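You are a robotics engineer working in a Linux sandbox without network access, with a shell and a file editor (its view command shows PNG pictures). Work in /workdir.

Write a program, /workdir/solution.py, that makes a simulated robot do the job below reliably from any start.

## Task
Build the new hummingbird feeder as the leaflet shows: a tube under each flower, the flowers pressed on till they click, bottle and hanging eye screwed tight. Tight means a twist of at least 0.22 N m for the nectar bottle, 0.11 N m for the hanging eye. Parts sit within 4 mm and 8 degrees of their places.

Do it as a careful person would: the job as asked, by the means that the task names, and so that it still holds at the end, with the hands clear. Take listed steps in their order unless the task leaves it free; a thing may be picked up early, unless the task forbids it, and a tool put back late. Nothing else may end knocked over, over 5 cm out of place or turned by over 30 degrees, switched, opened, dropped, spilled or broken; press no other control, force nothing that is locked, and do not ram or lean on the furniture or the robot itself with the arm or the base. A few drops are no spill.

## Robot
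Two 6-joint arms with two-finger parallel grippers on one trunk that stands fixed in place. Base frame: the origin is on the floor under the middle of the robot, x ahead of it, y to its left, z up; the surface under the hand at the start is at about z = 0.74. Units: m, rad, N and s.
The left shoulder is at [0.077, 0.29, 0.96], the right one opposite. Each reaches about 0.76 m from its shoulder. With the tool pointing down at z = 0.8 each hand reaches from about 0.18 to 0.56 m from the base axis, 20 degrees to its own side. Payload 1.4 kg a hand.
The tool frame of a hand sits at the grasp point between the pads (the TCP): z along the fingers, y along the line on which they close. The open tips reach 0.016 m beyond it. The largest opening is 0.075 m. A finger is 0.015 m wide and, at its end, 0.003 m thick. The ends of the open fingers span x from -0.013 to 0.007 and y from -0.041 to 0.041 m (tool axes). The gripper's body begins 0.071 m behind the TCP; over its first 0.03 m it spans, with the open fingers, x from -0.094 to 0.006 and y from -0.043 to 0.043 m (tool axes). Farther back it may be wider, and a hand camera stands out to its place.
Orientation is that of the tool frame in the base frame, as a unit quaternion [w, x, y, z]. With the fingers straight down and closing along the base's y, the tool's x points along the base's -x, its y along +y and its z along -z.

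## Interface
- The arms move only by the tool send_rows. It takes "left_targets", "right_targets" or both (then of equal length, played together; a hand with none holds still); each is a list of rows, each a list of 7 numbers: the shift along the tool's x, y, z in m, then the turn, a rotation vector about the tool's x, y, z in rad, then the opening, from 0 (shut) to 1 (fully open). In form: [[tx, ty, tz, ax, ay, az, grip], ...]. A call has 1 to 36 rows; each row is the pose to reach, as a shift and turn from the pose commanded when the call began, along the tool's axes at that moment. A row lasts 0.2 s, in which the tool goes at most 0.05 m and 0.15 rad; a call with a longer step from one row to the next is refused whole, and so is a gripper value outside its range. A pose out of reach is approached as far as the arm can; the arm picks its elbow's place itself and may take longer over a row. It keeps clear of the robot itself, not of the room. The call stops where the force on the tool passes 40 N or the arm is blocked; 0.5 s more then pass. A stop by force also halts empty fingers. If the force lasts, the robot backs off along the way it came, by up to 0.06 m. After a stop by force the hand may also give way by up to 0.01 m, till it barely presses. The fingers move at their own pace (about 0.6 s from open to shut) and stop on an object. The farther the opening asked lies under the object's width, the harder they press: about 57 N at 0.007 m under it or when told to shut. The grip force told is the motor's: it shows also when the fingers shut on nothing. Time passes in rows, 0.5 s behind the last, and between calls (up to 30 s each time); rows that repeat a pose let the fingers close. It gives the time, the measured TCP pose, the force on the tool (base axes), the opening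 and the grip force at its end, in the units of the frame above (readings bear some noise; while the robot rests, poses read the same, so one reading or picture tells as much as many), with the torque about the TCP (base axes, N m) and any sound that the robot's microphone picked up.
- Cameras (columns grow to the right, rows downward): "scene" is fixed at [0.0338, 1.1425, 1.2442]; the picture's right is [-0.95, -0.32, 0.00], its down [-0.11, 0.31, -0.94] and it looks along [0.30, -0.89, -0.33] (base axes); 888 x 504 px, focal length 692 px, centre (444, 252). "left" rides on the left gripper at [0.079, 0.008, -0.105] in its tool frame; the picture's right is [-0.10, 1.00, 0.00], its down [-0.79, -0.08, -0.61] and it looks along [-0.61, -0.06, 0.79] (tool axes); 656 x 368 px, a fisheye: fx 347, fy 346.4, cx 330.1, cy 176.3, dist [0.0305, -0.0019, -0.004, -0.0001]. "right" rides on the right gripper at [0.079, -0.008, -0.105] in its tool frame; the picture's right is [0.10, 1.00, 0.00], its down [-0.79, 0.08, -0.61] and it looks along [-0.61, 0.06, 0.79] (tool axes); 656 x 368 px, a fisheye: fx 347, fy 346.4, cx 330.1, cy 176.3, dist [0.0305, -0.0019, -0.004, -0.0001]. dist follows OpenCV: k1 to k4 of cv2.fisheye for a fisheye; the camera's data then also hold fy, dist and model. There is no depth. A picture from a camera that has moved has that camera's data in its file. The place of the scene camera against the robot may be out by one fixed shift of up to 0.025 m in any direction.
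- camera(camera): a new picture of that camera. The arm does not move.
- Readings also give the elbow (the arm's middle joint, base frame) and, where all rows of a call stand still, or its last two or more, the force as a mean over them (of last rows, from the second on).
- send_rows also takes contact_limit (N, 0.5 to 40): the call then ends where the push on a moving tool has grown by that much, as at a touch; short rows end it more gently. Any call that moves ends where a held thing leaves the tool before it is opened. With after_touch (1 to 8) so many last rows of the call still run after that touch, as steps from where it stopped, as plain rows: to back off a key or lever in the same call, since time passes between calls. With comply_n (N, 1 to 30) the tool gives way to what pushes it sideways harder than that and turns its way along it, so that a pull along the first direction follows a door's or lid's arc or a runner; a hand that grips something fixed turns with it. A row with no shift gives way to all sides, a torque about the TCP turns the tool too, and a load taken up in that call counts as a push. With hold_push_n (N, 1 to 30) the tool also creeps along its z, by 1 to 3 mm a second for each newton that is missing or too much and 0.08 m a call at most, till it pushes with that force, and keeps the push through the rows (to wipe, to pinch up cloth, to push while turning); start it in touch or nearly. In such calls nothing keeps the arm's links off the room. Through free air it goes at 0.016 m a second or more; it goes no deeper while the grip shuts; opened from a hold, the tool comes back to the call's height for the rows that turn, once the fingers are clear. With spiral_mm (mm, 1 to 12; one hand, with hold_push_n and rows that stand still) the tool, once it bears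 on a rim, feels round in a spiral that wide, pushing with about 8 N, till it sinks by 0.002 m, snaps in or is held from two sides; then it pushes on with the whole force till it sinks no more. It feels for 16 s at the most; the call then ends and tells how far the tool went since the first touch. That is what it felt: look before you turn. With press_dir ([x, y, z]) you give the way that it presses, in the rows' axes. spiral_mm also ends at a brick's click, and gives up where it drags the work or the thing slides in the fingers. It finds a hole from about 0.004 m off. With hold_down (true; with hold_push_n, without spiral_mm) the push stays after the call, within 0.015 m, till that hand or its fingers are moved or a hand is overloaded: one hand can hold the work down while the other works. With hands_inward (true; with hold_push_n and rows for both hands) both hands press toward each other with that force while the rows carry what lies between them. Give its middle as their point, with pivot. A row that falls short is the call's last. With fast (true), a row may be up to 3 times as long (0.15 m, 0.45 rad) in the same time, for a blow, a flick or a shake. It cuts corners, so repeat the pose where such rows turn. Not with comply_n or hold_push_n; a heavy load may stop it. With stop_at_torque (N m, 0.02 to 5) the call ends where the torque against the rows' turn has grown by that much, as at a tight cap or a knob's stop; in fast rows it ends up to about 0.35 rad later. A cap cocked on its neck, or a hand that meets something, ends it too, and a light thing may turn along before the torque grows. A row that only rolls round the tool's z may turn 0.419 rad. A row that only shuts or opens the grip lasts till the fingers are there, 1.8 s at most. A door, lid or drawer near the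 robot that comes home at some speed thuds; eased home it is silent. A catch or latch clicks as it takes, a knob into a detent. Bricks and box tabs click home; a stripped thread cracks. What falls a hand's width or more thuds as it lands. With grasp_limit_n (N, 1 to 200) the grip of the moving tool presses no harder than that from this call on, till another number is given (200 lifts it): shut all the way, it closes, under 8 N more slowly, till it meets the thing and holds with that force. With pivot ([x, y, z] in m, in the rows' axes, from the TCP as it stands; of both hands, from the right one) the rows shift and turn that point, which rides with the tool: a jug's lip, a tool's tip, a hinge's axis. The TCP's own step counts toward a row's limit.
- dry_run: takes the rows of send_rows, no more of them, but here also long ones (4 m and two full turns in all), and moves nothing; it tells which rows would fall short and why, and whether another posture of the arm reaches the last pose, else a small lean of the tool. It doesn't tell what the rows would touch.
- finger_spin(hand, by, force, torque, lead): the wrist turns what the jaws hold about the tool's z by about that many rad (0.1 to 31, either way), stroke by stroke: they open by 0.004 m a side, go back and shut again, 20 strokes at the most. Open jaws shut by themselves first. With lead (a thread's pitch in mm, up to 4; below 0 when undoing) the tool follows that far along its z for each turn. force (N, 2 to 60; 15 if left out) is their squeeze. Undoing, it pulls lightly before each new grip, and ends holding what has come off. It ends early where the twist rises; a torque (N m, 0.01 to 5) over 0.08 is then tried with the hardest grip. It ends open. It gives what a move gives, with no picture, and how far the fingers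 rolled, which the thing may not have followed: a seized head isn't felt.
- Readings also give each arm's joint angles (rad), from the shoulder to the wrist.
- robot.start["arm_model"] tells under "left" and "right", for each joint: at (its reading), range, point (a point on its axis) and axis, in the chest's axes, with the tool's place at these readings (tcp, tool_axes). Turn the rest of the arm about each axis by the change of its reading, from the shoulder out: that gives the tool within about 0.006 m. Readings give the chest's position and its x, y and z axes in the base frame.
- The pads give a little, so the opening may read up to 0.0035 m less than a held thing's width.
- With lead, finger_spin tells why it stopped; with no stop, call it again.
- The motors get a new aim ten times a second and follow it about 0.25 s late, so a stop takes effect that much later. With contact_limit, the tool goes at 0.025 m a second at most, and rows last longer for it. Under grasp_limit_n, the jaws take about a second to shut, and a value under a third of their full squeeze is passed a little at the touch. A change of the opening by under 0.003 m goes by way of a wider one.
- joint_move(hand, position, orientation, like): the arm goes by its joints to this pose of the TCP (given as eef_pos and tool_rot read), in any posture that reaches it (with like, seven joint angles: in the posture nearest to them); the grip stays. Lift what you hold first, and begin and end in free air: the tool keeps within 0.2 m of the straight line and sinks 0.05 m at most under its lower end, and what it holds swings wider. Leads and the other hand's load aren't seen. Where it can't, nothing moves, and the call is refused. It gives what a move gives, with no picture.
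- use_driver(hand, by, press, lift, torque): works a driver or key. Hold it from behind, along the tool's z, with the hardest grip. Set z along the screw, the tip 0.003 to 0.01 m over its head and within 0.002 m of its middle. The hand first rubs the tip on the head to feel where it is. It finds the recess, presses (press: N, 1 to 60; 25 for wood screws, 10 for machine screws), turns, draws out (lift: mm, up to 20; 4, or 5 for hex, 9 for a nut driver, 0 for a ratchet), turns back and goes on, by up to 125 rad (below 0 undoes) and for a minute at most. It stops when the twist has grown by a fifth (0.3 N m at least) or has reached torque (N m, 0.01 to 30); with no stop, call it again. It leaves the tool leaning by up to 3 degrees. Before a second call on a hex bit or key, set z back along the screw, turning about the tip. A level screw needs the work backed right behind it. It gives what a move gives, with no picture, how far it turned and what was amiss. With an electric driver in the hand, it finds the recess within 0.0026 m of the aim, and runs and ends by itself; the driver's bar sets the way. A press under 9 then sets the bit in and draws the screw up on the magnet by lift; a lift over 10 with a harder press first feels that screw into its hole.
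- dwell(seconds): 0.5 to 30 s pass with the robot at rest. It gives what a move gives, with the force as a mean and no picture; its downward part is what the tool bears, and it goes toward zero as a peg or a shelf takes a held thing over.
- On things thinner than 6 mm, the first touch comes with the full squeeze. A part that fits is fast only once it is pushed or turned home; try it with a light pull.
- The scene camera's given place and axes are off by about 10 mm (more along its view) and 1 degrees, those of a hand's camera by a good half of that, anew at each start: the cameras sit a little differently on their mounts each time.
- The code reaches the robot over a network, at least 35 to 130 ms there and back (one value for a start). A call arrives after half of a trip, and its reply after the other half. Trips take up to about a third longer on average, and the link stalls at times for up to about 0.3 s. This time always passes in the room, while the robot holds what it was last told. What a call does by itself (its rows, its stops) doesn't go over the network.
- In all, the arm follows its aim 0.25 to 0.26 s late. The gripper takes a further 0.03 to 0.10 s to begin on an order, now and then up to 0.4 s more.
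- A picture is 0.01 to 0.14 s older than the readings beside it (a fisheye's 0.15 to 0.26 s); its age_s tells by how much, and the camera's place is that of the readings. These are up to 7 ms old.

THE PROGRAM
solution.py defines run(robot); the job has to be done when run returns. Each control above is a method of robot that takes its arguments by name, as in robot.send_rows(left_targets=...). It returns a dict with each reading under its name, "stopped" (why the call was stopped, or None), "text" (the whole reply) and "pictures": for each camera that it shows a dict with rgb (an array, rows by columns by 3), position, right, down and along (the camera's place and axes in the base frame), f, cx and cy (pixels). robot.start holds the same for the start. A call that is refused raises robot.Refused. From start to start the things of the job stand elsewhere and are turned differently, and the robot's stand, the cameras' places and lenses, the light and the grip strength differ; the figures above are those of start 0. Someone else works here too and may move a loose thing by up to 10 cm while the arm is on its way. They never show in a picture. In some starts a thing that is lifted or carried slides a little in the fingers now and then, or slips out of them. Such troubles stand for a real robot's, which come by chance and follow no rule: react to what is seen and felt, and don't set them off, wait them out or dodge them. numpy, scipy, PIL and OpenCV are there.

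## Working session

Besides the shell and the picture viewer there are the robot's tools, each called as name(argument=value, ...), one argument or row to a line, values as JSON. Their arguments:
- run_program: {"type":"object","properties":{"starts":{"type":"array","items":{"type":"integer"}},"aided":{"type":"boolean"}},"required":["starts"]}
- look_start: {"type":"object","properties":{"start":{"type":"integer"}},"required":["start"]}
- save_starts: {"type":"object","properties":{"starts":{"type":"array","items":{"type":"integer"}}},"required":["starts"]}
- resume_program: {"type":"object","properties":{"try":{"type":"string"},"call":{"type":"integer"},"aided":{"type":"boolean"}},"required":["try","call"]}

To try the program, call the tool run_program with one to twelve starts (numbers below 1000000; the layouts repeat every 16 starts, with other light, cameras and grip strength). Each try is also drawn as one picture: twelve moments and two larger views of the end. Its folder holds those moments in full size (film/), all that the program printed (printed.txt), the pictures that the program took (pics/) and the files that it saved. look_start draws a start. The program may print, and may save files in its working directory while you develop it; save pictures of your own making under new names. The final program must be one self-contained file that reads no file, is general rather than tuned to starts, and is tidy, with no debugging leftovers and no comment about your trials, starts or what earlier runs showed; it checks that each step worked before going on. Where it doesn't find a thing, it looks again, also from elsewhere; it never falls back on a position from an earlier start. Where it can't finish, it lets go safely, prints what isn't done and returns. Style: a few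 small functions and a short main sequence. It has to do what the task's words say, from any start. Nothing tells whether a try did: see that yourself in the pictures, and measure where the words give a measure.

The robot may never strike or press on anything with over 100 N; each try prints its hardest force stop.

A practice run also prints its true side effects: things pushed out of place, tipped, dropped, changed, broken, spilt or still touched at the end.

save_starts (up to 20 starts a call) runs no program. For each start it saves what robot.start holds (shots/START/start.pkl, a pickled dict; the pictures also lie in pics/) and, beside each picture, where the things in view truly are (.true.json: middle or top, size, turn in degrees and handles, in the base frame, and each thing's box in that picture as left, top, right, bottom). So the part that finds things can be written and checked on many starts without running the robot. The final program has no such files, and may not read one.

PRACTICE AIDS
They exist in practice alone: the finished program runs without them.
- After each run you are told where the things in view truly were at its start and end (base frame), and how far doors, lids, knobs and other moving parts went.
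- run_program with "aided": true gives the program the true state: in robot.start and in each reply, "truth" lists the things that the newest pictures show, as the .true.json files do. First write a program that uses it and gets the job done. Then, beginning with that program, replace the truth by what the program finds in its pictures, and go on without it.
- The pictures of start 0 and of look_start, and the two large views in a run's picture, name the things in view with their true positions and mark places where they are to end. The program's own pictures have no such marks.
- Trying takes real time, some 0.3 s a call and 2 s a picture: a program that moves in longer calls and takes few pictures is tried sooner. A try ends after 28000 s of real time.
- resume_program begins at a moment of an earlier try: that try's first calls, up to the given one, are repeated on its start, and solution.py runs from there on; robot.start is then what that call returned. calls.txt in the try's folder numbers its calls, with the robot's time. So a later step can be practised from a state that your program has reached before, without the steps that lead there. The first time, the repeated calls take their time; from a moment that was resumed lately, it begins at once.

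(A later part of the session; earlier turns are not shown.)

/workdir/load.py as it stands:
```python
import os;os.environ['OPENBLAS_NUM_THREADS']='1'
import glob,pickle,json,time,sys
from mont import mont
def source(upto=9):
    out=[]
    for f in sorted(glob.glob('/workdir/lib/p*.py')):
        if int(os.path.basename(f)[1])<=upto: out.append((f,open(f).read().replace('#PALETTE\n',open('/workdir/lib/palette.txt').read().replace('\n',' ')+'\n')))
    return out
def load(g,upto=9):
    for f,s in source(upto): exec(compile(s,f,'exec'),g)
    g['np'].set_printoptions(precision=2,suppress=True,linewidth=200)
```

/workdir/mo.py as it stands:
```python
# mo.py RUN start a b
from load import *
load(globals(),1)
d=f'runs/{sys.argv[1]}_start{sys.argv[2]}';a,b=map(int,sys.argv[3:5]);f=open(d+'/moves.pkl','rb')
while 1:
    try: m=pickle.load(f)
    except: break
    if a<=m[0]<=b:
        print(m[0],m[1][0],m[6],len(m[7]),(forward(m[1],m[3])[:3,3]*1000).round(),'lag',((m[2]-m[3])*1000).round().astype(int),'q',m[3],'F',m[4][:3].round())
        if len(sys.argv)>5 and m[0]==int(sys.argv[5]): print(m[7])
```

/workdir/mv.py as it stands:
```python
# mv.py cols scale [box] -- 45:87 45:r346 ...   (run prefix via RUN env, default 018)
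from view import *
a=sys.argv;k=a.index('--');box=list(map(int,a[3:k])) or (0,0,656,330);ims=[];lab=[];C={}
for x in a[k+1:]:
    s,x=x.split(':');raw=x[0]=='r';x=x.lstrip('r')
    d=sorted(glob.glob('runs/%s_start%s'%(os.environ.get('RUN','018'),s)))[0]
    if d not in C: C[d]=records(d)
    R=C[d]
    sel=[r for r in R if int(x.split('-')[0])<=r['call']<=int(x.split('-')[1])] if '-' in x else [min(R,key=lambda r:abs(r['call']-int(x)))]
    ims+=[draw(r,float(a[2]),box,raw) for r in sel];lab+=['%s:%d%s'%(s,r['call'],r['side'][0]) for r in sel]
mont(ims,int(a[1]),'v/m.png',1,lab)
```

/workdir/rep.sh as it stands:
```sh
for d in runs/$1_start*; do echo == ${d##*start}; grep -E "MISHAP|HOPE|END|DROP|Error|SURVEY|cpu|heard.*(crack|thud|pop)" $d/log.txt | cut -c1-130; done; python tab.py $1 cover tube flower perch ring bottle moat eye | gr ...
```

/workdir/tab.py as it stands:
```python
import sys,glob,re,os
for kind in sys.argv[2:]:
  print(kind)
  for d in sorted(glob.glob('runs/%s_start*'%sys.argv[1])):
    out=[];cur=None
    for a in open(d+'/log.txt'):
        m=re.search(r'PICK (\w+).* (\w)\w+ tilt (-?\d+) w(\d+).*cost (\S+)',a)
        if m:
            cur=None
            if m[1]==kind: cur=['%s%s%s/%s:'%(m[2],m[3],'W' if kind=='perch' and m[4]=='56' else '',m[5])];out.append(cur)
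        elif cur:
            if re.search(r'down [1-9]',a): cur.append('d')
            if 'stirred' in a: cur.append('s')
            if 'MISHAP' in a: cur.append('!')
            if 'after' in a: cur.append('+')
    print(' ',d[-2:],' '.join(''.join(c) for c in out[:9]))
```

run_program(
  starts=[1,6,8,18,21,25,29,31],
  aided=true,
)

```text
start 1: the program ran to its end; ended at 2174 s after 1421 calls; force stops 1, the hardest at 40 N; side effects: none; picture: runs/036_start1/film.png
truly, at the start (base frame, m): feeder basin middle [0.511, -0.006, 0.773], turned -92.0 degrees; feeder cover middle [0.623, 0.323, 0.751], turned 153.0 degrees; feed tube middle [0.378, 0.1, 0.756], turned -114.0 degrees; feeder perch middle [0.318, -0.11, 0.765], turned -88.0 degrees; feed tube middle [0.45, 0.185, 0.756], turned -119.0 degrees; feeder perch middle [0.319, -0.156, 0.765], turned -88.0 degrees; feed tube middle [0.364, 0.143, 0.756], turned 53.0 degrees; feeder perch middle [0.321, -0.202, 0.765], turned -88.0 degrees; feed tube middle [0.387, 0.458, 0.756], turned -46.0 degrees; feeder perch middle [0.322, -0.248, 0.765], turned -88.0 degrees; feed tube middle [0.358, 0.044, 0.756], turned -11.0 degrees; feeder perch middle [0.323, -0.294, 0.765], turned -88.0 degrees; seal ring middle [0.296, 0.318, 0.743], turned 3.0 degrees; ant moat middle [0.463, 0.459, 0.753], turned -146.0 degrees; feeder flower middle [0.511, 0.154, 0.75], turned 84.0 degrees; feeder flower middle [0.431, -0.44, 0.75], turned -133.0 degrees
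truly, at the end (base frame, m): feeder basin middle [0.367, 0.05, 0.773], turned -96.0 degrees; feeder cover middle [0.357, 0.052, 0.779], turned 48.0 degrees; feeder perch middle [0.282, 0.121, 0.767], turned -42.0 degrees; feeder perch middle [0.463, 0.04, 0.767], turned -5.0 degrees; feeder perch middle [0.27, -0.001, 0.767], turned -150.0 degrees; feeder perch middle [0.381, -0.051, 0.767], turned -78.0 degrees; feeder perch middle [0.402, 0.146, 0.767], turned -114.0 degrees; seal ring middle [0.359, 0.051, 0.793], turned -4.0 degrees; ant moat middle [0.36, 0.052, 0.909], turned 138.0 degrees; feeder flower middle [0.38, 0.095, 0.783], turned 72.0 degrees; feeder flower middle [0.323, 0.084, 0.783], turned -9.0 degrees; feeder flower middle [0.316, 0.025, 0.783], turned -142.0 degrees; feeder flower middle [0.409, 0.044, 0.783], turned -170.0 degrees; feeder flower middle [0.37, 0.001, 0.783], turned -70.0 degrees; nectar bottle middle [0.36, 0.051, 0.864], turned 68.0 degrees; hanging eye middle [0.36, 0.051, 0.944], turned -176.0 degrees

start 6: the program ran to its end; ended at 1082 s after 706 calls; force stops 0; side effects: hf perch5 is still touched; picture: runs/036_start6/film.png
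truly, at the start (base frame, m): feeder basin middle [0.461, 0.042, 0.773], turned -171.0 degrees; feeder cover middle [0.71, 0.386, 0.751], turned -172.0 degrees; feed tube middle [0.413, 0.38, 0.756], turned 32.0 degrees; feeder perch middle [0.314, -0.169, 0.765], turned -93.0 degrees; feed tube middle [0.251, 0.229, 0.756], turned 74.0 degrees; feeder perch middle [0.312, -0.215, 0.765], turned -93.0 degrees; feed tube middle [0.25, 0.167, 0.756], turned -151.0 degrees; feeder perch middle [0.309, -0.261, 0.765], turned -93.0 degrees; feed tube middle [0.239, 0.291, 0.756], turned -58.0 degrees; feeder perch middle [0.306, -0.307, 0.765], turned -93.0 degrees; feed tube middle [0.492, 0.19, 0.756], turned 46.0 degrees; feeder perch middle [0.304, -0.352, 0.765], turned -93.0 degrees; seal ring middle [0.235, 0.387, 0.743], turned -110.0 degrees; ant moat middle [0.419, 0.454, 0.753], turned -88.0 degrees; feeder flower middle [0.442, -0.168, 0.75], turned -180.0 degrees; feeder flower middle [0.257, 0.093, 0.75], turned -131.0 degrees
truly, at the end (base frame, m): feeder basin middle [0.461, 0.042, 0.773], turned -171.0 degrees; feeder cover middle [0.457, 0.048, 0.779], turned 117.0 degrees; feeder perch middle [0.386, 0.123, 0.767], turned -45.0 degrees; feeder perch middle [0.388, 0.012, 0.776], turned -154.0 degrees; feeder perch middle [0.476, -0.054, 0.767], turned -81.0 degrees; feeder perch middle [0.309, -0.307, 0.765], turned -93.0 degrees; feed tube middle [0.416, 0.028, 0.767], turned 33.0 degrees; feeder perch middle [0.16, -0.251, 1.68], turned -95.0 degrees; seal ring middle [0.235, 0.387, 0.743], turned -110.0 degrees; ant moat middle [0.419, 0.454, 0.753], turned -88.0 degrees; feeder flower middle [0.468, 0.001, 0.783], turned 157.0 degrees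; feeder flower middle [0.425, 0.085, 0.783], turned -102.0 degrees; feeder flower middle [0.483, 0.095, 0.783], turned -143.0 degrees; feeder flower middle [0.51, 0.042, 0.783], turned 125.0 degrees; feeder flower middle [0.429, 0.019, 0.786], turned 86.0 degrees; nectar bottle middle [0.603, -0.189, 0.799], turned 148.0 degrees
  r = _umath_linalg.det(a, signature=signature)

start 8: the program ran to its end; ended at 1510 s after 926 calls; force stops 0; side effects: none; picture: runs/036_start8/film.png
truly, at the start (base frame, m): feeder basin middle [0.355, 0.036, 0.773], turned -81.0 degrees; feeder cover middle [0.421, 0.268, 0.751], turned 2.0 degrees; feed tube middle [0.198, 0.375, 0.756], turned 166.0 degrees; feeder perch middle [0.269, -0.136, 0.765], turned -81.0 degrees; feed tube middle [0.217, 0.248, 0.756], turned -156.0 degrees; feeder perch middle [0.276, -0.181, 0.765], turned -81.0 degrees; feed tube middle [0.489, 0.468, 0.756], turned 94.0 degrees; feeder perch middle [0.283, -0.227, 0.765], turned -81.0 degrees; feed tube middle [0.556, 0.353, 0.756], turned 153.0 degrees; feeder perch middle [0.29, -0.272, 0.765], turned -81.0 degrees; feed tube middle [0.367, 0.399, 0.756], turned 171.0 degrees; feeder perch middle [0.297, -0.318, 0.765], turned -81.0 degrees; seal ring middle [0.34, 0.448, 0.743], turned 84.0 degrees; ant moat middle [0.418, 0.484, 0.753], turned 98.0 degrees; feeder flower middle [0.206, -0.184, 0.75], turned 132.0 degrees; feeder flower middle [0.192, -0.024, 0.75], turned 32.0 degrees
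truly, at the end (base frame, m): feeder basin middle [0.355, 0.036, 0.773], turned -81.0 degrees; feeder cover middle [0.349, 0.038, 0.779], turned -9.0 degrees; feeder perch middle [0.256, 0.083, 0.767], turned -27.0 degrees; feeder perch middle [0.394, -0.058, 0.767], turned -63.0 degrees; feeder perch middle [0.45, 0.049, 0.767], turned 9.0 degrees; feeder perch middle [0.365, 0.136, 0.767], turned 81.0 degrees; feeder perch middle [0.274, -0.039, 0.767], turned 44.0 degrees; seal ring middle [0.347, 0.035, 0.793], turned -20.0 degrees; ant moat middle [0.347, 0.035, 0.909], turned 17.0 degrees; feeder flower middle [0.398, 0.043, 0.783], turned 68.0 degrees; feeder flower middle [0.356, 0.084, 0.783], turned 14.0 degrees; feeder flower middle [0.313, -0.001, 0.783], turned -127.0 degrees; feeder flower middle [0.304, 0.057, 0.783], turned 47.0 degrees; feeder flower middle [0.371, -0.01, 0.783], turned -68.0 degrees; nectar bottle middle [0.348, 0.034, 0.864], turned 139.0 degrees; hanging eye middle [0.348, 0.034, 0.944], turned 5.0 degrees

start 18: the program ran to its end; ended at 1921 s after 1188 calls; force stops 0; side effects: hf flower1 on the floor; picture: runs/036_start18/film.png
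truly, at the start (base frame, m): feeder basin middle [0.508, -0.016, 0.773], turned -87.0 degrees; feeder cover middle [0.63, 0.326, 0.751], turned 88.0 degrees; feed tube middle [0.467, 0.138, 0.756], turned 117.0 degrees; feeder perch middle [0.343, -0.26, 0.765], turned -87.0 degrees; feed tube middle [0.524, 0.14, 0.756], turned -116.0 degrees; feeder perch middle [0.345, -0.306, 0.765], turned -87.0 degrees; feed tube middle [0.368, -0.07, 0.756], turned -170.0 degrees; feeder perch middle [0.348, -0.352, 0.765], turned -87.0 degrees; feed tube middle [0.3, -0.033, 0.756], turned -166.0 degrees; feeder perch middle [0.35, -0.398, 0.765], turned -87.0 degrees; feed tube middle [0.399, 0.243, 0.756], turned -82.0 degrees; feeder perch middle [0.352, -0.444, 0.765], turned -87.0 degrees; seal ring middle [0.307, 0.136, 0.743], turned 172.0 degrees; ant moat middle [0.465, 0.413, 0.753], turned -136.0 degrees; feeder flower middle [0.283, -0.348, 0.75], turned -21.0 degrees; feeder flower middle [0.465, -0.298, 0.75], turned 52.0 degrees
truly, at the end (base frame, m): feeder basin middle [0.385, 0.001, 0.773], turned -88.0 degrees; feeder cover middle [0.374, 0.004, 0.779], turned 56.0 degrees; feeder perch middle [0.413, -0.096, 0.767], turned -70.0 degrees; feeder perch middle [0.407, 0.101, 0.767], turned 73.0 degrees; feed tube middle [0.395, -0.045, 0.767], turned -142.0 degrees; feeder perch middle [0.292, 0.059, 0.767], turned 146.0 degrees; feeder perch middle [0.481, 0.004, 0.767], turned 2.0 degrees; feeder perch middle [0.296, -0.063, 0.767], turned 39.0 degrees; seal ring middle [0.378, 0.002, 0.793], turned 114.0 degrees; ant moat middle [0.377, 0.001, 0.909], turned 163.0 degrees; feeder flower middle [-0.099, -0.477, 0.014], turned 108.0 degrees;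 feeder flower middle [0.336, 0.03, 0.783], turned 92.0 degrees; feeder flower middle [0.338, -0.029, 0.783], turned 77.0 degrees; feeder flower middle [0.391, 0.05, 0.783], turned -21.0 degrees; feeder flower middle [0.427, 0.004, 0.783], turned 80.0 degrees; nectar bottle middle [0.378, 0.001, 0.864], turned 69.0 degrees

start 21: the program ran to its end; ended at 1918 s after 1093 calls; force stops 0; side effects: none; picture: runs/036_start21/film.png
truly, at the start (base frame, m): feeder basin middle [0.39, -0.134, 0.773], turned 2.0 degrees; feeder cover middle [0.507, 0.114, 0.751], turned -106.0 degrees; feed tube middle [0.377, 0.067, 0.756], turned 147.0 degrees; feeder perch middle [0.301, -0.296, 0.765], turned -87.0 degrees; feed tube middle [0.453, 0.289, 0.756], turned 145.0 degrees; feeder perch middle [0.303, -0.342, 0.765], turned -87.0 degrees; feed tube middle [0.248, -0.075, 0.756], turned -11.0 degrees; feeder perch middle [0.306, -0.388, 0.765], turned -87.0 degrees; feed tube middle [0.369, 0.175, 0.756], turned -111.0 degrees; feeder perch middle [0.309, -0.434, 0.765], turned -87.0 degrees; feed tube middle [0.272, 0.184, 0.756], turned 70.0 degrees; feeder perch middle [0.311, -0.48, 0.765], turned -87.0 degrees; seal ring middle [0.335, 0.35, 0.743], turned -24.0 degrees; ant moat middle [0.705, 0.155, 0.753], turned 146.0 degrees; feeder flower middle [0.381, -0.378, 0.75], turned -74.0 degrees; feeder flower middle [0.561, -0.048, 0.75], turned -130.0 degrees
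truly, at the end (base frame, m): feeder basin middle [0.381, -0.074, 0.773], turned -18.0 degrees; feeder cover middle [0.38, -0.084, 0.779], turned -162.0 degrees; feeder perch middle [0.482, -0.08, 0.767], turned 180.0 degrees; feeder perch middle [0.411, -0.18, 0.767], turned 109.0 degrees; feed tube middle [0.394, -0.129, 0.767], turned -90.0 degrees; feeder perch middle [0.294, -0.02, 0.767], turned -36.0 degrees; feeder perch middle [0.41, 0.018, 0.767], turned 72.0 degrees; feeder perch middle [0.295, -0.143, 0.767], turned 36.0 degrees; seal ring middle [0.378, -0.08, 0.793], turned -66.0 degrees; ant moat middle [0.705, 0.155, 0.753], turned 146.0 degrees; feeder flower middle [0.394, -0.033, 0.783], turned -51.0 degrees; feeder flower middle [0.429, -0.081, 0.783], turned -155.0 degrees; feeder flower middle [0.338, -0.051, 0.783], turned 40.0 degrees; feeder flower middle [0.559, -0.046, 0.755], turned -43.0 degrees; feeder flower middle [0.339, -0.11, 0.783], turned -78.0 degrees; nectar bottle middle [0.425, -0.114, 0.84], turned 115.0 degrees

start 25: the program ran to its end; ended at 2319 s after 1405 calls; force stops 0; side effects: none; picture: runs/036_start25/film.png
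truly, at the start (base frame, m): feeder basin middle [0.438, 0.027, 0.773], turned -15.0 degrees; feeder cover middle [0.597, 0.404, 0.751], turned 164.0 degrees; feed tube middle [0.469, 0.332, 0.756], turned 75.0 degrees; feeder perch middle [0.308, -0.159, 0.765], turned -103.0 degrees; feed tube middle [0.433, 0.191, 0.756], turned -54.0 degrees; feeder perch middle [0.298, -0.203, 0.765], turned -103.0 degrees; feed tube middle [0.256, 0.461, 0.756], turned -27.0 degrees; feeder perch middle [0.287, -0.248, 0.765], turned -103.0 degrees; feed tube middle [0.279, -0.019, 0.756], turned -74.0 degrees; feeder perch middle [0.276, -0.293, 0.765], turned -103.0 degrees; feed tube middle [0.256, 0.254, 0.756], turned -131.0 degrees; feeder perch middle [0.266, -0.338, 0.765], turned -103.0 degrees; seal ring middle [0.581, 0.201, 0.743], turned -173.0 degrees; ant moat middle [0.409, 0.446, 0.753], turned 100.0 degrees; feeder flower middle [0.262, -0.098, 0.75], turned 168.0 degrees; feeder flower middle [0.262, 0.026, 0.75], turned 125.0 degrees
truly, at the end (base frame, m): feeder basin middle [0.337, 0.003, 0.773], turned 98.0 degrees; feeder cover middle [0.349, 0.003, 0.779], turned -118.0 degrees; feeder perch middle [0.437, -0.045, 0.767], turned -28.0 degrees; feeder perch middle [0.299, 0.098, 0.767], turned 116.0 degrees; feeder perch middle [0.42, 0.077, 0.767], turned 44.0 degrees; feeder perch middle [0.327, -0.098, 0.767], turned -100.0 degrees; feeder perch middle [0.242, -0.01, 0.767], turned 8.0 degrees; seal ring middle [0.345, 0.005, 0.793], turned -129.0 degrees; ant moat middle [0.344, 0.005, 0.909], turned 63.0 degrees; feeder flower middle [0.296, -0.002, 0.783], turned 25.0 degrees; feeder flower middle [0.337, -0.045, 0.783], turned -95.0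 degrees; feeder flower middle [0.324, 0.049, 0.783], turned -78.0 degrees; feeder flower middle [0.382, 0.039, 0.783], turned 110.0 degrees; nectar bottle middle [0.345, 0.005, 0.864], turned -2.0 degrees; hanging eye middle [0.345, 0.005, 0.944], turned -159.0 degrees; tube block middle [0.32, 0.295, 0.749], turned -90.0 degrees

start 29: the program ran to its end; ended at 4015 s after 2045 calls; force stops 0; side effects: none; picture: runs/036_start29/film.png
truly, at the start (base frame, m): feeder basin middle [0.405, -0.075, 0.773], turned -89.0 degrees; feeder cover middle [0.535, 0.175, 0.751], turned -89.0 degrees; feed tube middle [0.456, 0.297, 0.756], turned -166.0 degrees; feeder perch middle [0.308, -0.278, 0.765], turned -89.0 degrees; feed tube middle [0.331, 0.339, 0.756], turned 46.0 degrees; feeder perch middle [0.309, -0.324, 0.765], turned -89.0 degrees; feed tube middle [0.563, 0.325, 0.756], turned 87.0 degrees; feeder perch middle [0.309, -0.371, 0.765], turned -90.0 degrees; feed tube middle [0.422, 0.23, 0.756], turned 54.0 degrees; feeder perch middle [0.311, -0.416, 0.765], turned -89.0 degrees; feed tube middle [0.249, 0.106, 0.756], turned -28.0 degrees; feeder perch middle [0.312, -0.462, 0.765], turned -89.0 degrees; seal ring middle [0.261, 0.375, 0.743], turned -33.0 degrees; ant moat middle [0.372, 0.399, 0.753], turned 111.0 degrees; feeder flower middle [0.246, -0.02, 0.75], turned 115.0 degrees; feeder flower middle [0.567, -0.239, 0.75], turned 96.0 degrees
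truly, at the end (base frame, m): feeder basin middle [0.405, -0.074, 0.773], turned -90.0 degrees; feeder cover middle [0.4, -0.074, 0.779], turned -90.0 degrees; feeder perch middle [0.312, -0.014, 0.767], turned -36.0 degrees; feeder perch middle [0.43, -0.174, 0.767], turned 108.0 degrees; feeder perch middle [0.365, -0.285, 0.748], turned -22.0 degrees; feeder perch middle [0.501, -0.074, 0.767], turned 0.0 degrees; feed tube middle [0.379, -0.013, 0.789], turned 29.0 degrees; feeder perch middle [0.314, -0.137, 0.767], turned 36.0 degrees; seal ring middle [0.398, -0.074, 0.793], turned -166.0 degrees; ant moat middle [0.398, -0.074, 0.909], turned 31.0 degrees; feeder flower middle [0.446, -0.074, 0.783], turned 60.0 degrees; feeder flower middle [0.356, -0.045, 0.783], turned 123.0 degrees; feeder flower middle [0.238, -0.323, 0.75], turned 41.0 degrees; feeder flower middle [0.412, -0.026, 0.783], turned 136.0 degrees; feeder flower middle [0.356, -0.104, 0.783], turned 51.0 degrees; nectar bottle middle [0.397, -0.075, 0.864], turned 132.0 degrees

start 31: the program ran to its end; ended at 1853 s after 1324 calls; force stops 3, the hardest at 51 N; side effects: hf bottle is still touched; picture: runs/036_start31/film.png
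truly, at the start (base frame, m): feeder basin middle [0.541, -0.016, 0.773], turned -86.0 degrees; feeder cover middle [0.53, 0.259, 0.751], turned 149.0 degrees; feed tube middle [0.478, 0.419, 0.756], turned 8.0 degrees; feeder perch middle [0.354, -0.149, 0.765], turned -105.0 degrees; feed tube middle [0.303, 0.431, 0.756], turned -117.0 degrees; feeder perch middle [0.342, -0.193, 0.765], turned -105.0 degrees; feed tube middle [0.602, 0.406, 0.756], turned 133.0 degrees; feeder perch middle [0.331, -0.238, 0.765], turned -105.0 degrees; feed tube middle [0.29, -0.02, 0.756], turned 126.0 degrees; feeder perch middle [0.319, -0.282, 0.765], turned -105.0 degrees; feed tube middle [0.338, 0.105, 0.756], turned -154.0 degrees; feeder perch middle [0.307, -0.327, 0.765], turned -105.0 degrees; seal ring middle [0.585, 0.424, 0.743], turned 27.0 degrees; ant moat middle [0.669, 0.466, 0.753], turned -105.0 degrees; feeder flower middle [0.343, 0.041, 0.75], turned -32.0 degrees; feeder flower middle [0.352, -0.043, 0.75], turned 47.0 degrees
truly, at the end (base frame, m): feeder basin middle [0.204, -0.211, 0.767], turned -165.0 degrees; feeder cover middle [0.202, -0.198, 0.772], turned -21.0 degrees; feeder perch middle [0.124, -0.138, 0.738], turned 140.0 degrees; feeder perch middle [0.241, -0.107, 0.757], turned -112.0 degrees; feeder perch middle [0.462, -0.212, 0.744], turned -157.0 degrees; feeder perch middle [0.227, -0.303, 0.776], turned -77.0 degrees; feed tube middle [0.291, -0.336, 0.746], turned -55.0 degrees; feeder perch middle [0.304, -0.209, 0.781], turned 177.0 degrees; seal ring middle [0.198, -0.2, 0.786], turned -7.0 degrees; feeder flower middle [0.162, -0.17, 0.766], turned -122.0 degrees; feeder flower middle [0.249, -0.204, 0.786], turned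 33.0 degrees; feeder flower middle [0.159, -0.229, 0.771], turned 178.0 degrees; feeder flower middle [0.218, -0.155, 0.776], turned 13.0 degrees; feeder flower middle [0.674, -0.237, 0.75], turned -83.0 degrees; nectar bottle middle [0.183, -0.193, 0.86], turned -62.0 degrees; hanging eye middle [0.418, -0.298, 0.761], turned -30.0 degrees
```

```bash
cd /workdir; sed -i 's/MISHAP|HOPE/MISHAP|ACCOUNT|REFIT|CRASH|HOPE/' rep.sh; sh rep.sh 036
```

```text
== 1
0 t0 DROPS {np.str_('tube'): 3, np.str_('cover'): 0, np.str_('perch'): 4}
31 t56 SURVEY {} basin(505 -6 773 l0 h-2 c2)
46 t82 DROP cover(616 247 800 l1 h18 c2)
48 t85 MISHAP the held thing left the tool
192 t289 DROP tube(428 424 831 l0 h21 c2)
194 t291 MISHAP the held thing left the tool
613 t911 DROP perch(413 -123 861 l8 h159 c2)
614 t912   reply send_rows  {'heard': 'thud'}
615 t913 MISHAP the held thing left the tool
639 t953 MISHAP stopped in row 3 (left hand): the force on the tool passed its limit at 40 N (the readings are from after the stop
665 t997 MISHAP the perch does not show where it was
768 t1128 MISHAP the perch did not go in
869 t1262 MISHAP the perch did not go in
961 t1384 MISHAP the perch did not go in
987 t1428 MISHAP the perch does not show where it was
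995 t1444 MISHAP the perch does not show where it was
1004 t1461 MISHAP the perch does not show where it was
1421 t2174 END missing {}
1421 t2174 cpu 87
== 18
0 t0 DROPS {np.str_('eye'): 0, np.str_('perch'): 1, np.str_('flower'): 2}
31 t56 SURVEY {} basin(501 -16 773 l0 h75 c2) bottle(608 -94 766 l90 h84 c2)
338 t500 DROP flower(323 -318 829 l3 h35 c2)
339 t502   reply send_rows  {'heard': 'thud'}
340 t503   reply send_rows  {'heard': 'thud'}
340 t503 MISHAP the held thing left the tool
404 t595 MISHAP the flower does not show where it was
414 t615 ACCOUNT flower [509.8 -484.5] True
530 t855 HOPELESS flower no flower is to be seen
574 t925 DROP perch(414 -137 842 l1 h-89 c2)
576 t927 MISHAP the held thing left the tool
593 t956 MISHAP the perch does not show where it was
787 t1239 MISHAP the bottle does not show where it was
998 t1612 DROP eye(535 -399 832 l2 h47 c2)
1000 t1614 MISHAP the held thing left the tool
1188 t1921 END missing {'flower': 1}
1188 t1921 cpu 70
== 21
0 t0 DROPS {np.str_('flower'): 0, np.str_('tube'): 2, np.str_('bottle'): 0}
31 t53 SURVEY {} basin(390 -141 773 l0 h20 c2) flower(236 -502 749 l0 h65 c1)
146 t221 DROP tube(471 175 833 l2 h-29 c2)
148 t223 MISHAP the held thing left the tool
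287 t434 DROP flower(454 -207 850 l1 h73 c2)
289 t437 MISHAP the held thing left the tool
447 t660 MISHAP the flower does not show where it was
454 t678 MISHAP the flower does not show where it was
461 t696 MISHAP the flower does not show where it was
485 t750 MISHAP the flower does not show where it was
501 t788 MISHAP the flower does not show where it was
516 t825 MISHAP the flower does not show where it was
525 t846 MISHAP the flower does not show where it was
569 t927 MISHAP the flower does not show where it was
585 t970 MISHAP the flower does not show where it was
596 t992 MISHAP the flower does not show where it was
610 t1023 MISHAP the flower does not show where it was
621 t1045 MISHAP the flower does not show where it was
634 t1076 MISHAP the flower does not show where it was
649 t1109 MISHAP the flower does not show where it was
666 t1151 MISHAP the flower does not show where it was
683 t1192 MISHAP the flower does not show where it was
691 t1208 MISHAP the flower does not show where it was
705 t1241 MISHAP the flower does not show where it was
721 t1276 MISHAP the flower does not show where it was
729 t1292 MISHAP the flower does not show where it was
729 t1292 HOPELESS flower the flower failed too often
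946 t1617 DROP bottle(423 -113 893 l1 h37 c2)
948 t1620 MISHAP the held thing left the tool
1091 t1912 HOPELESS bottle no bottle is to be seen
1093 t1918 HOPELESS moat there is no seat for a moat
1093 t1918 HOPELESS eye there is no seat for a eye
1093 t1918 END missing {'flower': 1, 'bottle': 1, 'moat': 1, 'eye': 1}
1093 t1918 cpu 167
== 25
0 t0 DROPS {np.str_('perch'): 2, np.str_('tube'): 4, np.str_('ring'): 0}
31 t58 SURVEY {'eye': 0} basin(436 20 773 l0 h3 c2) tube(255 254 756 l0 h2 c1)
206 t318 DROP tube(457 93 849 l0 h-62 c2)
208 t320 MISHAP the held thing left the tool
532 t801 DROP perch(362 -58 853 l2 h117 c2)
534 t804 MISHAP the held thing left the tool
707 t1098 MISHAP the fingers did not get round the perch
735 t1147 MISHAP the perch does not show where it was
785 t1246 MISHAP the perch does not show where it was
796 t1271 MISHAP the perch does not show where it was
826 t1324 MISHAP the perch does not show where it was
964 t1548 DROP ring(447 49 838 l1 h-27 c2)
966 t1551 MISHAP the held thing left the tool
1117 t1822 ACCOUNT rack [319.7 295.8] True
1273 t2102 MISHAP there is no way to that pose
1405 t2319 END missing {}
1405 t2319 cpu 119
== 29
0 t0 DROPS {np.str_('perch'): 2, np.str_('tube'): 2, np.str_('eye'): 0}
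30 t56 SURVEY {} basin(399 -76 773 l0 h1 c2) bottle(351 -359 806 l38 h-148 c2) board(433 -352 745 l0 h32 c1)
127 t203 DROP tube(381 -16 814 l1 h-33 c2)
129 t205 MISHAP the held thing left the tool
232 t389 MISHAP the tube does not show where it was
273 t482 MISHAP the tube does not show where it was
317 t582 MISHAP the tube does not show where it was
361 t682 MISHAP the tube does not show where it was
405 t782 MISHAP the tube does not show where it was
449 t883 MISHAP the tube does not show where it was
493 t983 MISHAP the tube does not show where it was
537 t1082 MISHAP the tube does not show where it was
581 t1183 MISHAP the tube does not show where it was
628 t1290 MISHAP the tube does not show where it was
672 t1390 MISHAP the tube does not show where it was
716 t1489 MISHAP the tube does not show where it was
761 t1591 MISHAP the tube does not show where it was
802 t1682 MISHAP the tube does not show where it was
844 t1777 MISHAP the tube does not show where it was
888 t1879 MISHAP the tube does not show where it was
936 t1989 MISHAP the tube does not show where it was
973 t2072 MISHAP the tube does not show where it was
1017 t2173 MISHAP the tube does not show where it was
1061 t2275 MISHAP the tube does not show where it was
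1105 t2374 MISHAP the tube does not show where it was
1149 t2474 MISHAP the tube does not show where it was
1194 t2576 MISHAP the tube does not show where it was
1234 t2668 MISHAP the tube does not show where it was
1234 t2668 HOPELESS tube the tube failed too often
1382 t2882 HOPELESS flower there is no seat for a flower
1470 t3025 DROP perch(365 -282 843 l3 h110 c2)
1472 t3027 MISHAP the held thing left the tool
1481 t3042 MISHAP the perch does not show where it was
1503 t3080 MISHAP the perch does not show where it was
1613 t3249 DROP eye(349 -217 804 l1 h-149 c2)
1615 t3252 MISHAP the held thing left the tool
1618 t3257 HOPELESS perch no hand can get at the perch
1850 t3687 MISHAP something holds the hand up
1858 t3704 MISHAP the eye does not show where it was
1864 t3714 MISHAP the eye does not show where it was
2045 t4015 END missing {'tube': 1, 'flower': 1, 'perch': 1}
2045 t4015 cpu 296
== 31
0 t0 DROPS {np.str_('tube'): 2, np.str_('cover'): 0, np.str_('perch'): 2}
31 t57 SURVEY {} basin(534 -16 773 l0 h4 c2) tube(290 -19 756 l0 h-1 c1)
46 t84 DROP cover(530 263 767 l1 h23 c2)
48 t86 MISHAP the held thing left the tool
186 t292 DROP tube(432 114 858 l2 h-31 c2)
188 t295 MISHAP the held thing left the tool
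382 t656 HOPELESS tube no tube is to be seen
542 t882 HOPELESS flower there is no seat for a flower
630 t1013 DROP perch(374 -186 860 l2 h76 c2)
631 t1014   reply send_rows  {'heard': 'thud'}
632 t1016 MISHAP the held thing left the tool
726 t1164 HOPELESS perch no hand can get at the perch
905 t1456 MISHAP stopped in row 6 (right hand): the arm was blocked; the commanded pose is now the measured one
908 t1460 MISHAP something holds the hand up
911 t1465 MISHAP something holds the hand up
914 t1470 MISHAP something holds the hand up
917 t1475 MISHAP something holds the hand up
920 t1480 MISHAP something holds the hand up
923 t1485 MISHAP something holds the hand up
926 t1489 MISHAP something holds the hand up
929 t1494 MISHAP something holds the hand up
932 t1499 MISHAP something holds the hand up
935 t1504 MISHAP something holds the hand up
938 t1508 MISHAP something holds the hand up
941 t1513 MISHAP something holds the hand up
944 t1518 MISHAP something holds the hand up
947 t1523 MISHAP something holds the hand up
950 t1527 MISHAP something holds the hand up
953 t1532 MISHAP something holds the hand up
956 t1537 MISHAP something holds the hand up
959 t1542 MISHAP something holds the hand up
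962 t1547 MISHAP something holds the hand up
965 t1552 MISHAP something holds the hand up
968 t1556 MISHAP something holds the hand up
971 t1561 MISHAP something holds the hand up
974 t1566 MISHAP something holds the hand up
977 t1571 MISHAP something holds the hand up
980 t1576 MISHAP something holds the hand up
983 t1580 MISHAP something holds the hand up
986 t1585 MISHAP something holds the hand up
989 t1590 MISHAP something holds the hand up
992 t1595 MISHAP something holds the hand up
995 t1600 MISHAP something holds the hand up
998 t1605 MISHAP something holds the hand up
1001 t1609 MISHAP something holds the hand up
1004 t1614 MISHAP something holds the hand up
1007 t1619 MISHAP something holds the hand up
1010 t1624 MISHAP something holds the hand up
1013 t1629 MISHAP something holds the hand up
1016 t1634 MISHAP something holds the hand up
1019 t1639 MISHAP something holds the hand up
1022 t1644 MISHAP something holds the hand up
1025 t1648 MISHAP something holds the hand up
1025 t1648 HOPELESS bottle the bottle failed too often
1026 t1654   reply send_rows stopped in row 23 (right hand): the force on the tool passed its limit at 49 N (the readin {'heard': 
1035 t1676 MISHAP stopped in row 18 (right hand): the force on the tool passed its limit at 51 N (the readings are from after the 
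1038 t1680 MISHAP something holds the hand up
1041 t1685 MISHAP something holds the hand up
1044 t1689 MISHAP something holds the hand up
1047 t1693 MISHAP something holds the hand up
1050 t1697 MISHAP something holds the hand up
1053 t1701 MISHAP something holds the hand up
1056 t1705 MISHAP something holds the hand up
1059 t1709 MISHAP something holds the hand up
1062 t1713 MISHAP something holds the hand up
1065 t1717 MISHAP something holds the hand up
1068 t1721 MISHAP something holds the hand up
1071 t1725 MISHAP something holds the hand up
1074 t1730 MISHAP something holds the hand up
1077 t1734 MISHAP something holds the hand up
1081 t1736 MISHAP something holds the hand up
1085 t1738 MISHAP something holds the hand up
1089 t1740 MISHAP something holds the hand up
1093 t1742 MISHAP something holds the hand up
1097 t1744 MISHAP something holds the hand up
1101 t1746 MISHAP something holds the hand up
1105 t1748 MISHAP something holds the hand up
1109 t1750 MISHAP something holds the hand up
1113 t1752 MISHAP something holds the hand up
1117 t1754 MISHAP something holds the hand up
1121 t1756 MISHAP something holds the hand up
1121 t1756 HOPELESS moat the moat failed too often
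1136 t1761 MISHAP something holds the hand up
1140 t1763 MISHAP something holds the hand up
1144 t1765 MISHAP something holds the hand up
1148 t1767 MISHAP something holds the hand up
1152 t1769 MISHAP something holds the hand up
1156 t1771 MISHAP something holds the hand up
1160 t1773 MISHAP something holds the hand up
1164 t1775 MISHAP something holds the hand up
1168 t1777 MISHAP something holds the hand up
1172 t1779 MISHAP something holds the hand up
1176 t1781 MISHAP something holds the hand up
1180 t1783 MISHAP something holds the hand up
1184 t1785 MISHAP something holds the hand up
1188 t1787 MISHAP something holds the hand up
1192 t1789 MISHAP something holds the hand up
1196 t1791 MISHAP something holds the hand up
1200 t1793 MISHAP something holds the hand up
1204 t1795 MISHAP something holds the hand up
1208 t1797 MISHAP something holds the hand up
1212 t1799 MISHAP something holds the hand up
1216 t1801 MISHAP something holds the hand up
1220 t1803 MISHAP something holds the hand up
1224 t1805 MISHAP something holds the hand up
1228 t1807 MISHAP something holds the hand up
1232 t1810 MISHAP something holds the hand up
1236 t1812 MISHAP something holds the hand up
1240 t1814 MISHAP something holds the hand up
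1244 t1816 MISHAP something holds the hand up
1248 t1818 MISHAP something holds the hand up
1252 t1820 MISHAP something holds the hand up
1256 t1822 MISHAP something holds the hand up
1260 t1824 MISHAP something holds the hand up
1264 t1826 MISHAP something holds the hand up
1268 t1828 MISHAP something holds the hand up
1272 t1830 MISHAP something holds the hand up
1276 t1832 MISHAP something holds the hand up
1280 t1834 MISHAP something holds the hand up
1284 t1836 MISHAP something holds the hand up
1288 t1838 MISHAP something holds the hand up
1292 t1840 MISHAP something holds the hand up
1296 t1842 MISHAP something holds the hand up
1300 t1844 MISHAP something holds the hand up
1300 t1844 HOPELESS eye the eye failed too often
1324 t1852 END missing {'tube': 1, 'flower': 1, 'perch': 1, 'bottle': 1, 'moat': 1, 'eye': 1}
1324 t1852 cpu 68
== 6
0 t0 DROPS {np.str_('flower'): 4, np.str_('ring'): 0, np.str_('perch'): 1}
30 t53 SURVEY {} basin(461 50 773 l0 h-9 c2) bottle(604 -189 797 l45 h3 c2) moat(420 455 753 l0 h-1 c1)
347 t507 DROP flower(597 -331 871 l2 h52 c2)
348 t509   reply send_rows  {'heard': 'thud'}
349 t510 MISHAP the held thing left the tool
433 t635 DROP perch(367 4 797 l1 h28 c2)
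435 t638 MISHAP the held thing left the tool
455 t678 MISHAP the perch does not show where it was
671 t1019   reply send_rows  {'heard': 'pop'}
674 t1023 MISHAP something holds the hand up
677 t1027 MISHAP something holds the hand up
680 t1032 MISHAP something holds the hand up
683 t1037 MISHAP something holds the hand up
686 t1042 MISHAP something holds the hand up
689 t1046 MISHAP something holds the hand up
692 t1051 MISHAP something holds the hand up
695 t1055 MISHAP something holds the hand up
698 t1061 MISHAP something holds the hand up
701 t1068 MISHAP something holds the hand up
705 t1081 MISHAP something holds the hand up
706 t1082 CRASH Traceback (most recent call last):
    raise LinAlgError("SVD did not converge")
numpy.linalg.LinAlgError: SVD did not converge
706 t1082 cpu 42
== 8
0 t0 DROPS {np.str_('moat'): 0, np.str_('tube'): 1, np.str_('ring'): 0}
30 t56 SURVEY {} basin(348 35 773 l0 h9 c2) tube(218 249 756 l0 h0 c1)
101 t163 DROP tube(373 401 810 l3 h27 c2)
103 t166 MISHAP the held thing left the tool
567 t896 DROP ring(404 175 842 l0 h5 c2)
568 t897   reply send_rows  {'heard': 'thud'}
569 t899 MISHAP the held thing left the tool
733 t1188 DROP moat(423 486 946 l1 h47 c2)
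734 t1189   reply send_rows  {'heard': 'thud'}
735 t1191 MISHAP the held thing left the tool
926 t1510 END missing {}
926 t1510 cpu 59
cover
  t1 l28/0.4:! l28/0.5:d+
  18 l28/0.4:d+
  21 l28/0.3:d+
  25 l21/0.3:d+
  29 l14/0.2:d+
  31 l28/0.6:! l35/0.8:d+
  t6 l42/2.3:d+
  t8 l7/0.1:d+
tube
  t1 l14/-0.0:d+ r14/0.1:d+ r21/0.1:d+ l21/0.3:! l49/6.6: l49/7.0:d+ l35/0.8:d+
  18 r14/-0.0:d+ l14/0.0:d+ r21/0.1:d+ l21/0.2:d+ l35/1.6:dd+
  21 r7/-0.1:d+ r7/0.0:d+ l21/0.2:! l7/4.7: r52/2.1:d+ l21/0.2:d+ r21/0.8:d+
  25 l7/-0.1:d+ l7/-0.1:d+ l7/-0.1:ddd+ l21/0.3:d+ l21/0.4:! l0/12.4: l-35/6.4: l21/0.2:d+
  29 l7/-0.1:d+ l14/-0.0:d+ l7/-0.0:! l7/-0.0:d+ l21/0.4:d+ r0/2.3:! r0/3.0:! l35/3.2:! r14/3.4:!
  31 l7/-0.1:d+ l7/-0.1:d+ l7/-0.1:! l7/-0.1:d+ l21/0.4:d+
  t6 l7/-0.1:d+ l7/-0.0:d+ l7/-0.0:d+ l14/0.1:d+ l21/0.5:d+
  t8 l7/-0.1:d+ l7/-0.1:! l7/-0.0:d+ l14/0.0:d+ l-14/0.3:d+ l-14/0.6:d+
flower
  t1 r7/0.0:d+ r7/0.1:dd+ l7/0.1:dd+ r7/0.1:d+ r28/0.9:d+
  18 r7/0.0:d+ r7/0.1:d+ r7/1.2:! r21/0.3:d+ r14/1.9:d+ r14/0.1:!
  21 r7/0.0:! r7/0.0:d+ r0/0.1:d+ r14/0.1:dd+ r28/0.6:d+ r42/2.5:! r28/9.1:! r28/11.4:! r35/16.9:!
  25 r7/0.0:dd+ l0/0.1:d+ l7/0.1:d+ r14/0.1:dddd+ r21/0.4:d+
  29 r7/0.1:dddd+ r21/0.3:ddd+ r21/0.3:dd+ r35/0.8:d+
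  31 l7/0.1:dd+ l7/0.1:dd+ r28/0.6:dd+ r28/0.7:ddd+
  t6 l7/0.0:d+ l0/0.1:d+ r14/0.1:d+ r14/0.2:ddd+ r28/0.7:! r28/0.7:d+
  t8 r7/0.0:dd+ r7/0.1:d+ r0/0.4:d+ l-14/7.9:d+ r-14/3.9:d+
perch
  t1 l7W/0.0:d+ l21W/0.2:dd+ r7W/0.2:d+ r7W/0.4:d+ r21W/3.0:! l7W/8.8:!+ l14W/8.4: l52W/2.5:! l53W/3.6:dddddddddd!dddddddddd!dddddddddd!
  18 r7W/0.1:d+ r7W/0.3:! l28W/0.3:! r7W/0.4:ddd+ r7W/0.5:dd+ r21W/0.5:dd+ r21W/0.6:dd+
  21 r7W/0.1:d+ r14W/0.2:dd+ r7W/0.4:d+ r0W/0.4:d+ r14W/0.6:d+
  25 r7W/0.1:d+ r7W/0.3:dd+ l28W/0.3:! r7W/0.4:d+ r28W/2.2:ddd+ r7W/13.4: l-35W/11.9:! r-28W/12.5:! r7W/13.3:
  29 r7W/0.1:d+ r21W/0.3:d+ r7W/0.4:! r7W/0.2:! r7W/4.5:! r35W/9.7: r14W/0.4:d+ r7W/0.5:d+
  31 r14W/0.1:d+ l35W/0.6:ddd+ l42W/2.7:! r7W/0.2:d+ r7W/0.4:d+
  t6 l21W/0.1:d+ r7W/0.2:! l7W/0.4:! r14W/0.4:d+ r21W/1.0:ddddddd!!!!!!!!!!!
  t8 l7W/0.1:dd+ l21W/0.1:d+ r7W/0.2:d+ l28W/0.4:d+ r21W/0.5:d+
ring
  t1 l7/0.4:d+
  18 r14/0.5:d+
  21 l14/0.5:dd+
  25 l21/0.5:! l7/0.6:d+
  29 l14/0.7:d+
  31 l21/0.5:d+
  t6 
  t8 l7/0.4:! l7/0.5:d+
bottle
  t1 r14/0.0:+++++++
  18 r28/5.4:! r-14/5.9: l56/1.4:++++++++
  21 r21/0.1:!
  25 r14/0.0:+++++++
  29 r42/0.8: r14/0.4: r7/0.0:+++++++
  31 r7/0.0:!!!!!!!!!!!!!!!!!!!!!!!!!!!!!!!!!!!!!!!!!!+!!!!!!!!!!!!!!!!!!!!!!!!!!!!!!!!!!!!!!!!!!!!!!!!!!!!!!!!!!!!!!!!!!!
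  t6 
  t8 r7/0.0:+++++++
moat
  t1 l14/0.1:d+
  18 l14/0.0:d+
  25 l14/0.1:d+
  29 l28/0.3:d+
  t6 
  t8 l14/0.1:! l14/0.0:d+
eye
  t1 r21/0.1:+++++++++++++
  18 r21/0.2:! r21/0.4:+++++++++++++
  25 r14/-0.1:+++!++++++++
  29 r7/0.4:! l28/0.5:+!!!++++++++++
  t6 
  t8 r14/-0.0:++++++++
```

```bash
cd /workdir && awk '$1>=500' runs/036_start6/log.txt | grep -v "holds the hand" | cut -c1-130 | head -50; python mo.py 036 6 660 690 | cut -c1-150
```

```text
500 t752   width 54.6
502 t755   held w 54.6 [13.8 -0.2 45.0] q0.84
502 t755 FIT [367.9 2.3] right tilt 21 r428 q3 1.80 q5 0.1 q6 0.3
525 t794   aimed [-3.6 -1.7 16.0] 3.3 14.1 q0.92
526 t796   down 8.5 [-3.8 -1.6 14.0]
527 t796   touched [-2.7 -1.2 14.7] [2.8 0.1]
549 t830   aimed [-4.5 -1.2 16.8] 5.3 14.1 q0.89
550 t832   down 8.5 [-4.5 -1.3 14.2]
551 t832   touched [-2.5 -0.2 14.7] [2.2 1.0]
573 t867   aimed [-6.0 -1.1 15.7] 8.4 19.1 q0.79
574 t870   down 8.5 [-6.2 -0.7 14.2]
575 t870   touched [-2.6 0.5 14.7] [1.9 1.6]
596 t903   aimed [-4.5 1.7 17.4] 7.4 13.4 q0.71
597 t905   down 8.5 [-4.9 1.4 14.1]
598 t905   touched [-3.1 2.1 14.8] [1.6 3.3]
620 t939   aimed [-6.5 2.9 17.2] 8.2 23.1 q0.79
621 t942   down 8.5 [-7.7 2.1 14.3]
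622 t942   touched [-2.8 3.7 14.7] [0.8 4.6]
644 t977   aimed [-2.3 5.8 18.8] 9.6 23.3 q0.78
645 t979   down 8.5 [-4.3 5.6 14.4]
646 t979   touched [-3.3 4.5 14.9] [0.8 5.5]
668 t1014   aimed [8.8 14.3 25.9] 4.8 60.5 q0.68
669 t1018   down 8.5 [9.5 15.1 24.9]
670 t1018   touched [12.7 15.7 26.2] [-15.8 8.1]
671 t1019   reply send_rows  {'heard': 'pop'}
706 t1082 CRASH Traceback (most recent call last):
  File "solution.py", line 2046, in run
    try: f(Spy(robot))
         ~^^^^^^^^^^^^
  File "solution.py", line 2079, in run
    b=Builder(robot);b.survey();checkpoint(b,'survey');build(b,PLACES)
                                                       ~~~~~^^^^^^^^^^
  File "solution.py", line 2040, in build
    try: b.complete(kind);b.secure_flowers()
         ~~~~~~~~~~^^^^^^
  File "solution.py", line 1922, in complete
    self.withdraw()
    ~~~~~~~~~~~~~^^
  File "solution.py", line 1701, in withdraw
    arm.rise(0.04)
    ~~~~~~~~^^^^^^
  File "solution.py", line 1358, in rise
    self.move(self.hand.true_pose(raised(self.hand, self.hand.T, self.hand.T[2, 3] + height)), 0.005)
    ~~~~~~~~~^^^^^^^^^^^^^^^^^^^^^^^^^^^^^^^^^^^^^^^^^^^^^^^^^^^^^^^^^^^^^^^^^^^^^^^^^^^^^^^^^^^^^^^^
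  File "solution.py", line 1355, in move
    return self.follow(straight(self.hand, self.hand.T, T, step), **options)
                       ~~~~~~~~^^^^^^^^^^^^^^^^^^^^^^^^^^^^^^^^^
  File "solution.py", line 1215, in straight
    shift, spin = end[:3, 3] - start[:3, 3], rotvec(end @ inv(start))
                                             ~~~~~~^^^^^^^^^^^^^^^^^^
660 r shake 10 [363.  10. 814.] lag [  -4  -13  -13 -114   26   -6] q [0.8  0.52 1.88 0.27 0.09 0.34] F [-2. -1.  3.]
661 r shake 10 [363.  10. 815.] lag [  -5  -12  -12 -112   27   -5] q [0.8  0.52 1.88 0.27 0.09 0.34] F [-1. -0.  4.]
663 r follow 4 [367.  13. 818.] lag [ -4  -5 -16 -94  20  -2] q [0.8  0.51 1.89 0.23 0.1  0.34] F [-2. -2.  4.]
664 r follow 4 [367.  14. 818.] lag [ -4  -3 -15 -90  20  -2] q [0.8  0.51 1.89 0.23 0.1  0.34] F [-3. -3.  4.]
665 r follow 5 [368.  14. 819.] lag [ -3  -1 -14 -85  20  -2] q [0.8  0.51 1.89 0.23 0.1  0.34] F [-3. -2.  4.]
666 r follow 5 [369.  14. 819.] lag [ -3   2 -14 -81  20   0] q [0.8  0.51 1.89 0.23 0.1  0.34] F [-3. -2.  4.]
667 r shake 10 [370.  15. 820.] lag [ -3   2 -13 -67  22  -2] q [0.8  0.51 1.89 0.22 0.1  0.34] F [-3. -2.  1.]
668 r shake 10 [373.  17. 821.] lag [ -4   2 -12 -50  12  -5] q [0.8  0.51 1.89 0.21 0.11 0.34] F [-3. -2.  1.]
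669 r follow 15 [374.  17. 820.] lag [ -4  30   1 -78   8  -3] q [0.8  0.51 1.89 0.2  0.11 0.34] F [-5. -3.  7.]
671 r follow 5 [374.  19. 822.] lag [  -1   13   -5 -127    4    0] q [0.8  0.51 1.89 0.19 0.1  0.34] F [-6. -5.  6.]
673 r follow 7 [382.  21. 829.] lag [ -1 -10  -6 -13   1  -1] q [0.79 0.5  1.89 0.17 0.11 0.34] F [-1.  0. -2.]
675 r grip 2 [392.  32. 836.] lag [  0  -5 -14 -41   8   0] q [0.79 0.5  1.89 0.11 0.11 0.34] F [-3. -2. -0.]
676 r follow 12 [409.  51. 890.] lag [  0 -11  -3   1   5   0] q [0.79 0.43 1.81 0.14 0.1  0.34] F [ 1.  1. -0.]
678 r grip 2 [420.  64. 903.] lag [ -1  -6 -13 -21   0   0] q [0.79 0.43 1.81 0.06 0.1  0.34] F [-1. -2. -1.]
679 r follow 12 [435.  79. 961.] lag [  0 -10  -9   6   0   0] q [0.79 0.38 1.71 0.09 0.1  0.34] F [-0. -0. -1.]
681 r grip 2 [445.  89. 977.] lag [  0  -5 -15 -18   0   0] q [0.79 0.38 1.71 0.   0.1  0.34] F [-2. -1. -1.]
682 r follow 11 [ 458.  102. 1037.] lag [  0 -12  -9   6   0   0] q [0.79 0.36 1.59 0.04 0.1  0.34] F [ 0.  1. -0.]
684 r grip 2 [ 465.  109. 1055.] lag [ -1  -6 -14 -21  -2   0] q [ 0.79  0.36  1.59 -0.04  0.1   0.34] F [-1. -1. -1.]
685 r follow 12 [ 474.  118. 1117.] lag [  0 -12 -11   6   1   0] q [ 0.79  0.35  1.45 -0.    0.1   0.34] F [ 1.  1. -1.]
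687 r grip 2 [ 480.  124. 1138.] lag [  0  -6 -15 -15   0   0] q [ 0.79  0.35  1.45 -0.09  0.1   0.34] F [ 0. -2. -1.]
688 r follow 12 [ 482.  126. 1212.] lag [ 0  4 -8  2  0  0] q [ 0.79  0.36  1.26 -0.04  0.1   0.34] F [-1. -1. -1.]
690 r grip 2 [ 485.  128. 1233.] lag [  1  -5 -14 -20   0   0] q [ 0.79  0.36  1.26 -0.12  0.1   0.34] F [-2. -2. -2.]
```

```bash
cd /workdir && awk '$1>=885 && $1<912' runs/036_start31/log.txt | cut -c1-130 | head -20; python mo.py 036 31 895 915 | cut -c1-150; RUN=036 python mv.py 4 0.6 0 0 656 368 -- 6:445 6:455 6:520 6:560 6:620 6:668 31:640 31:870 31:890 31:899 31:903 31:1030
```

```text
903 t1453   aimed [1.7 3.8 12.3] -2.4 19.8 q0.33
904 t1455   reply send_rows stopped in row 6 (right hand): the arm was blocked; the commanded pose is now the measured {}
905 t1456 MISHAP stopped in row 6 (right hand): the arm was blocked; the commanded pose is now the measured one
908 t1460 MISHAP something holds the hand up
911 t1465 MISHAP something holds the hand up
895 r shake 10 [344.  14. 892.] lag [  2 141  96  22   2  -5] q [ 0.83  0.69  1.23  1.1  -0.02 -0.02] F [ 1.  0. 28.]
896 r shake 10 [345.  14. 892.] lag [  2 141  96  24   3  -5] q [ 0.83  0.69  1.23  1.1  -0.02 -0.02] F [ 2.  2. 28.]
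898 r follow 4 [345.  15. 891.] lag [  3 144 100  17   7  -2] q [ 0.83  0.69  1.23  1.1  -0.02 -0.02] F [ 3.  2. 28.]
899 r follow 4 [345.  15. 891.] lag [  3 151  95  23   8  -2] q [ 0.83  0.69  1.24  1.09 -0.02 -0.02] F [ 4.  2. 29.]
900 r follow 4 [344.  14. 889.] lag [  2 148  96  26   7  -2] q [ 0.83  0.69  1.24  1.09 -0.02 -0.02] F [ 4.  3. 29.]
901 r follow 4 [344.  14. 889.] lag [  2 150  97  26   8  -2] q [ 0.83  0.69  1.24  1.1  -0.02 -0.02] F [ 1. -0. 28.]
902 r shake 10 [344.  14. 889.] lag [  2 150  96  32   3  -5] q [ 0.83  0.69  1.24  1.1  -0.02 -0.02] F [ 1.  1. 28.]
903 r shake 10 [344.  14. 889.] lag [  2 150  96  31   2  -5] q [ 0.83  0.69  1.24  1.1  -0.02 -0.02] F [ 1.  0. 29.]
906 r grip 2 [346.  14. 893.] lag [  0 136  86  20   0   1] q [ 0.83  0.68  1.24  1.09 -0.02 -0.02] F [-0. -1. 25.]
907 r follow 11 [347.  15. 897.] lag [ 0 85 41 88 -2  0] q [ 0.83  0.74  1.14  1.18 -0.02 -0.02] F [-1. -0. 12.]
909 r grip 2 [346.  14. 894.] lag [  0 139  87  27   0   0] q [ 0.83  0.74  1.15  1.18 -0.02 -0.02] F [ 0.  0. 26.]
910 r follow 11 [347.  15. 897.] lag [-1 82 47 83 -1  2] q [ 0.83  0.8   1.03  1.27 -0.01 -0.02] F [ 0.  1. 12.]
912 r grip 2 [346.  14. 894.] lag [  0 138  88  24  -2  -2] q [ 0.83  0.8   1.04  1.27 -0.01 -0.02] F [ 1.  1. 26.]
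913 r follow 12 [348.  15. 897.] lag [ 2 76 58 73  0  1] q [ 0.83  0.88  0.9   1.39 -0.01 -0.02] F [ 4.  5. 15.]
915 r grip 2 [346.  14. 894.] lag [ -1 138  89  23  -1   0] q [ 0.83  0.89  0.9   1.39 -0.01 -0.02] F [ 1.  3. 25.]
```

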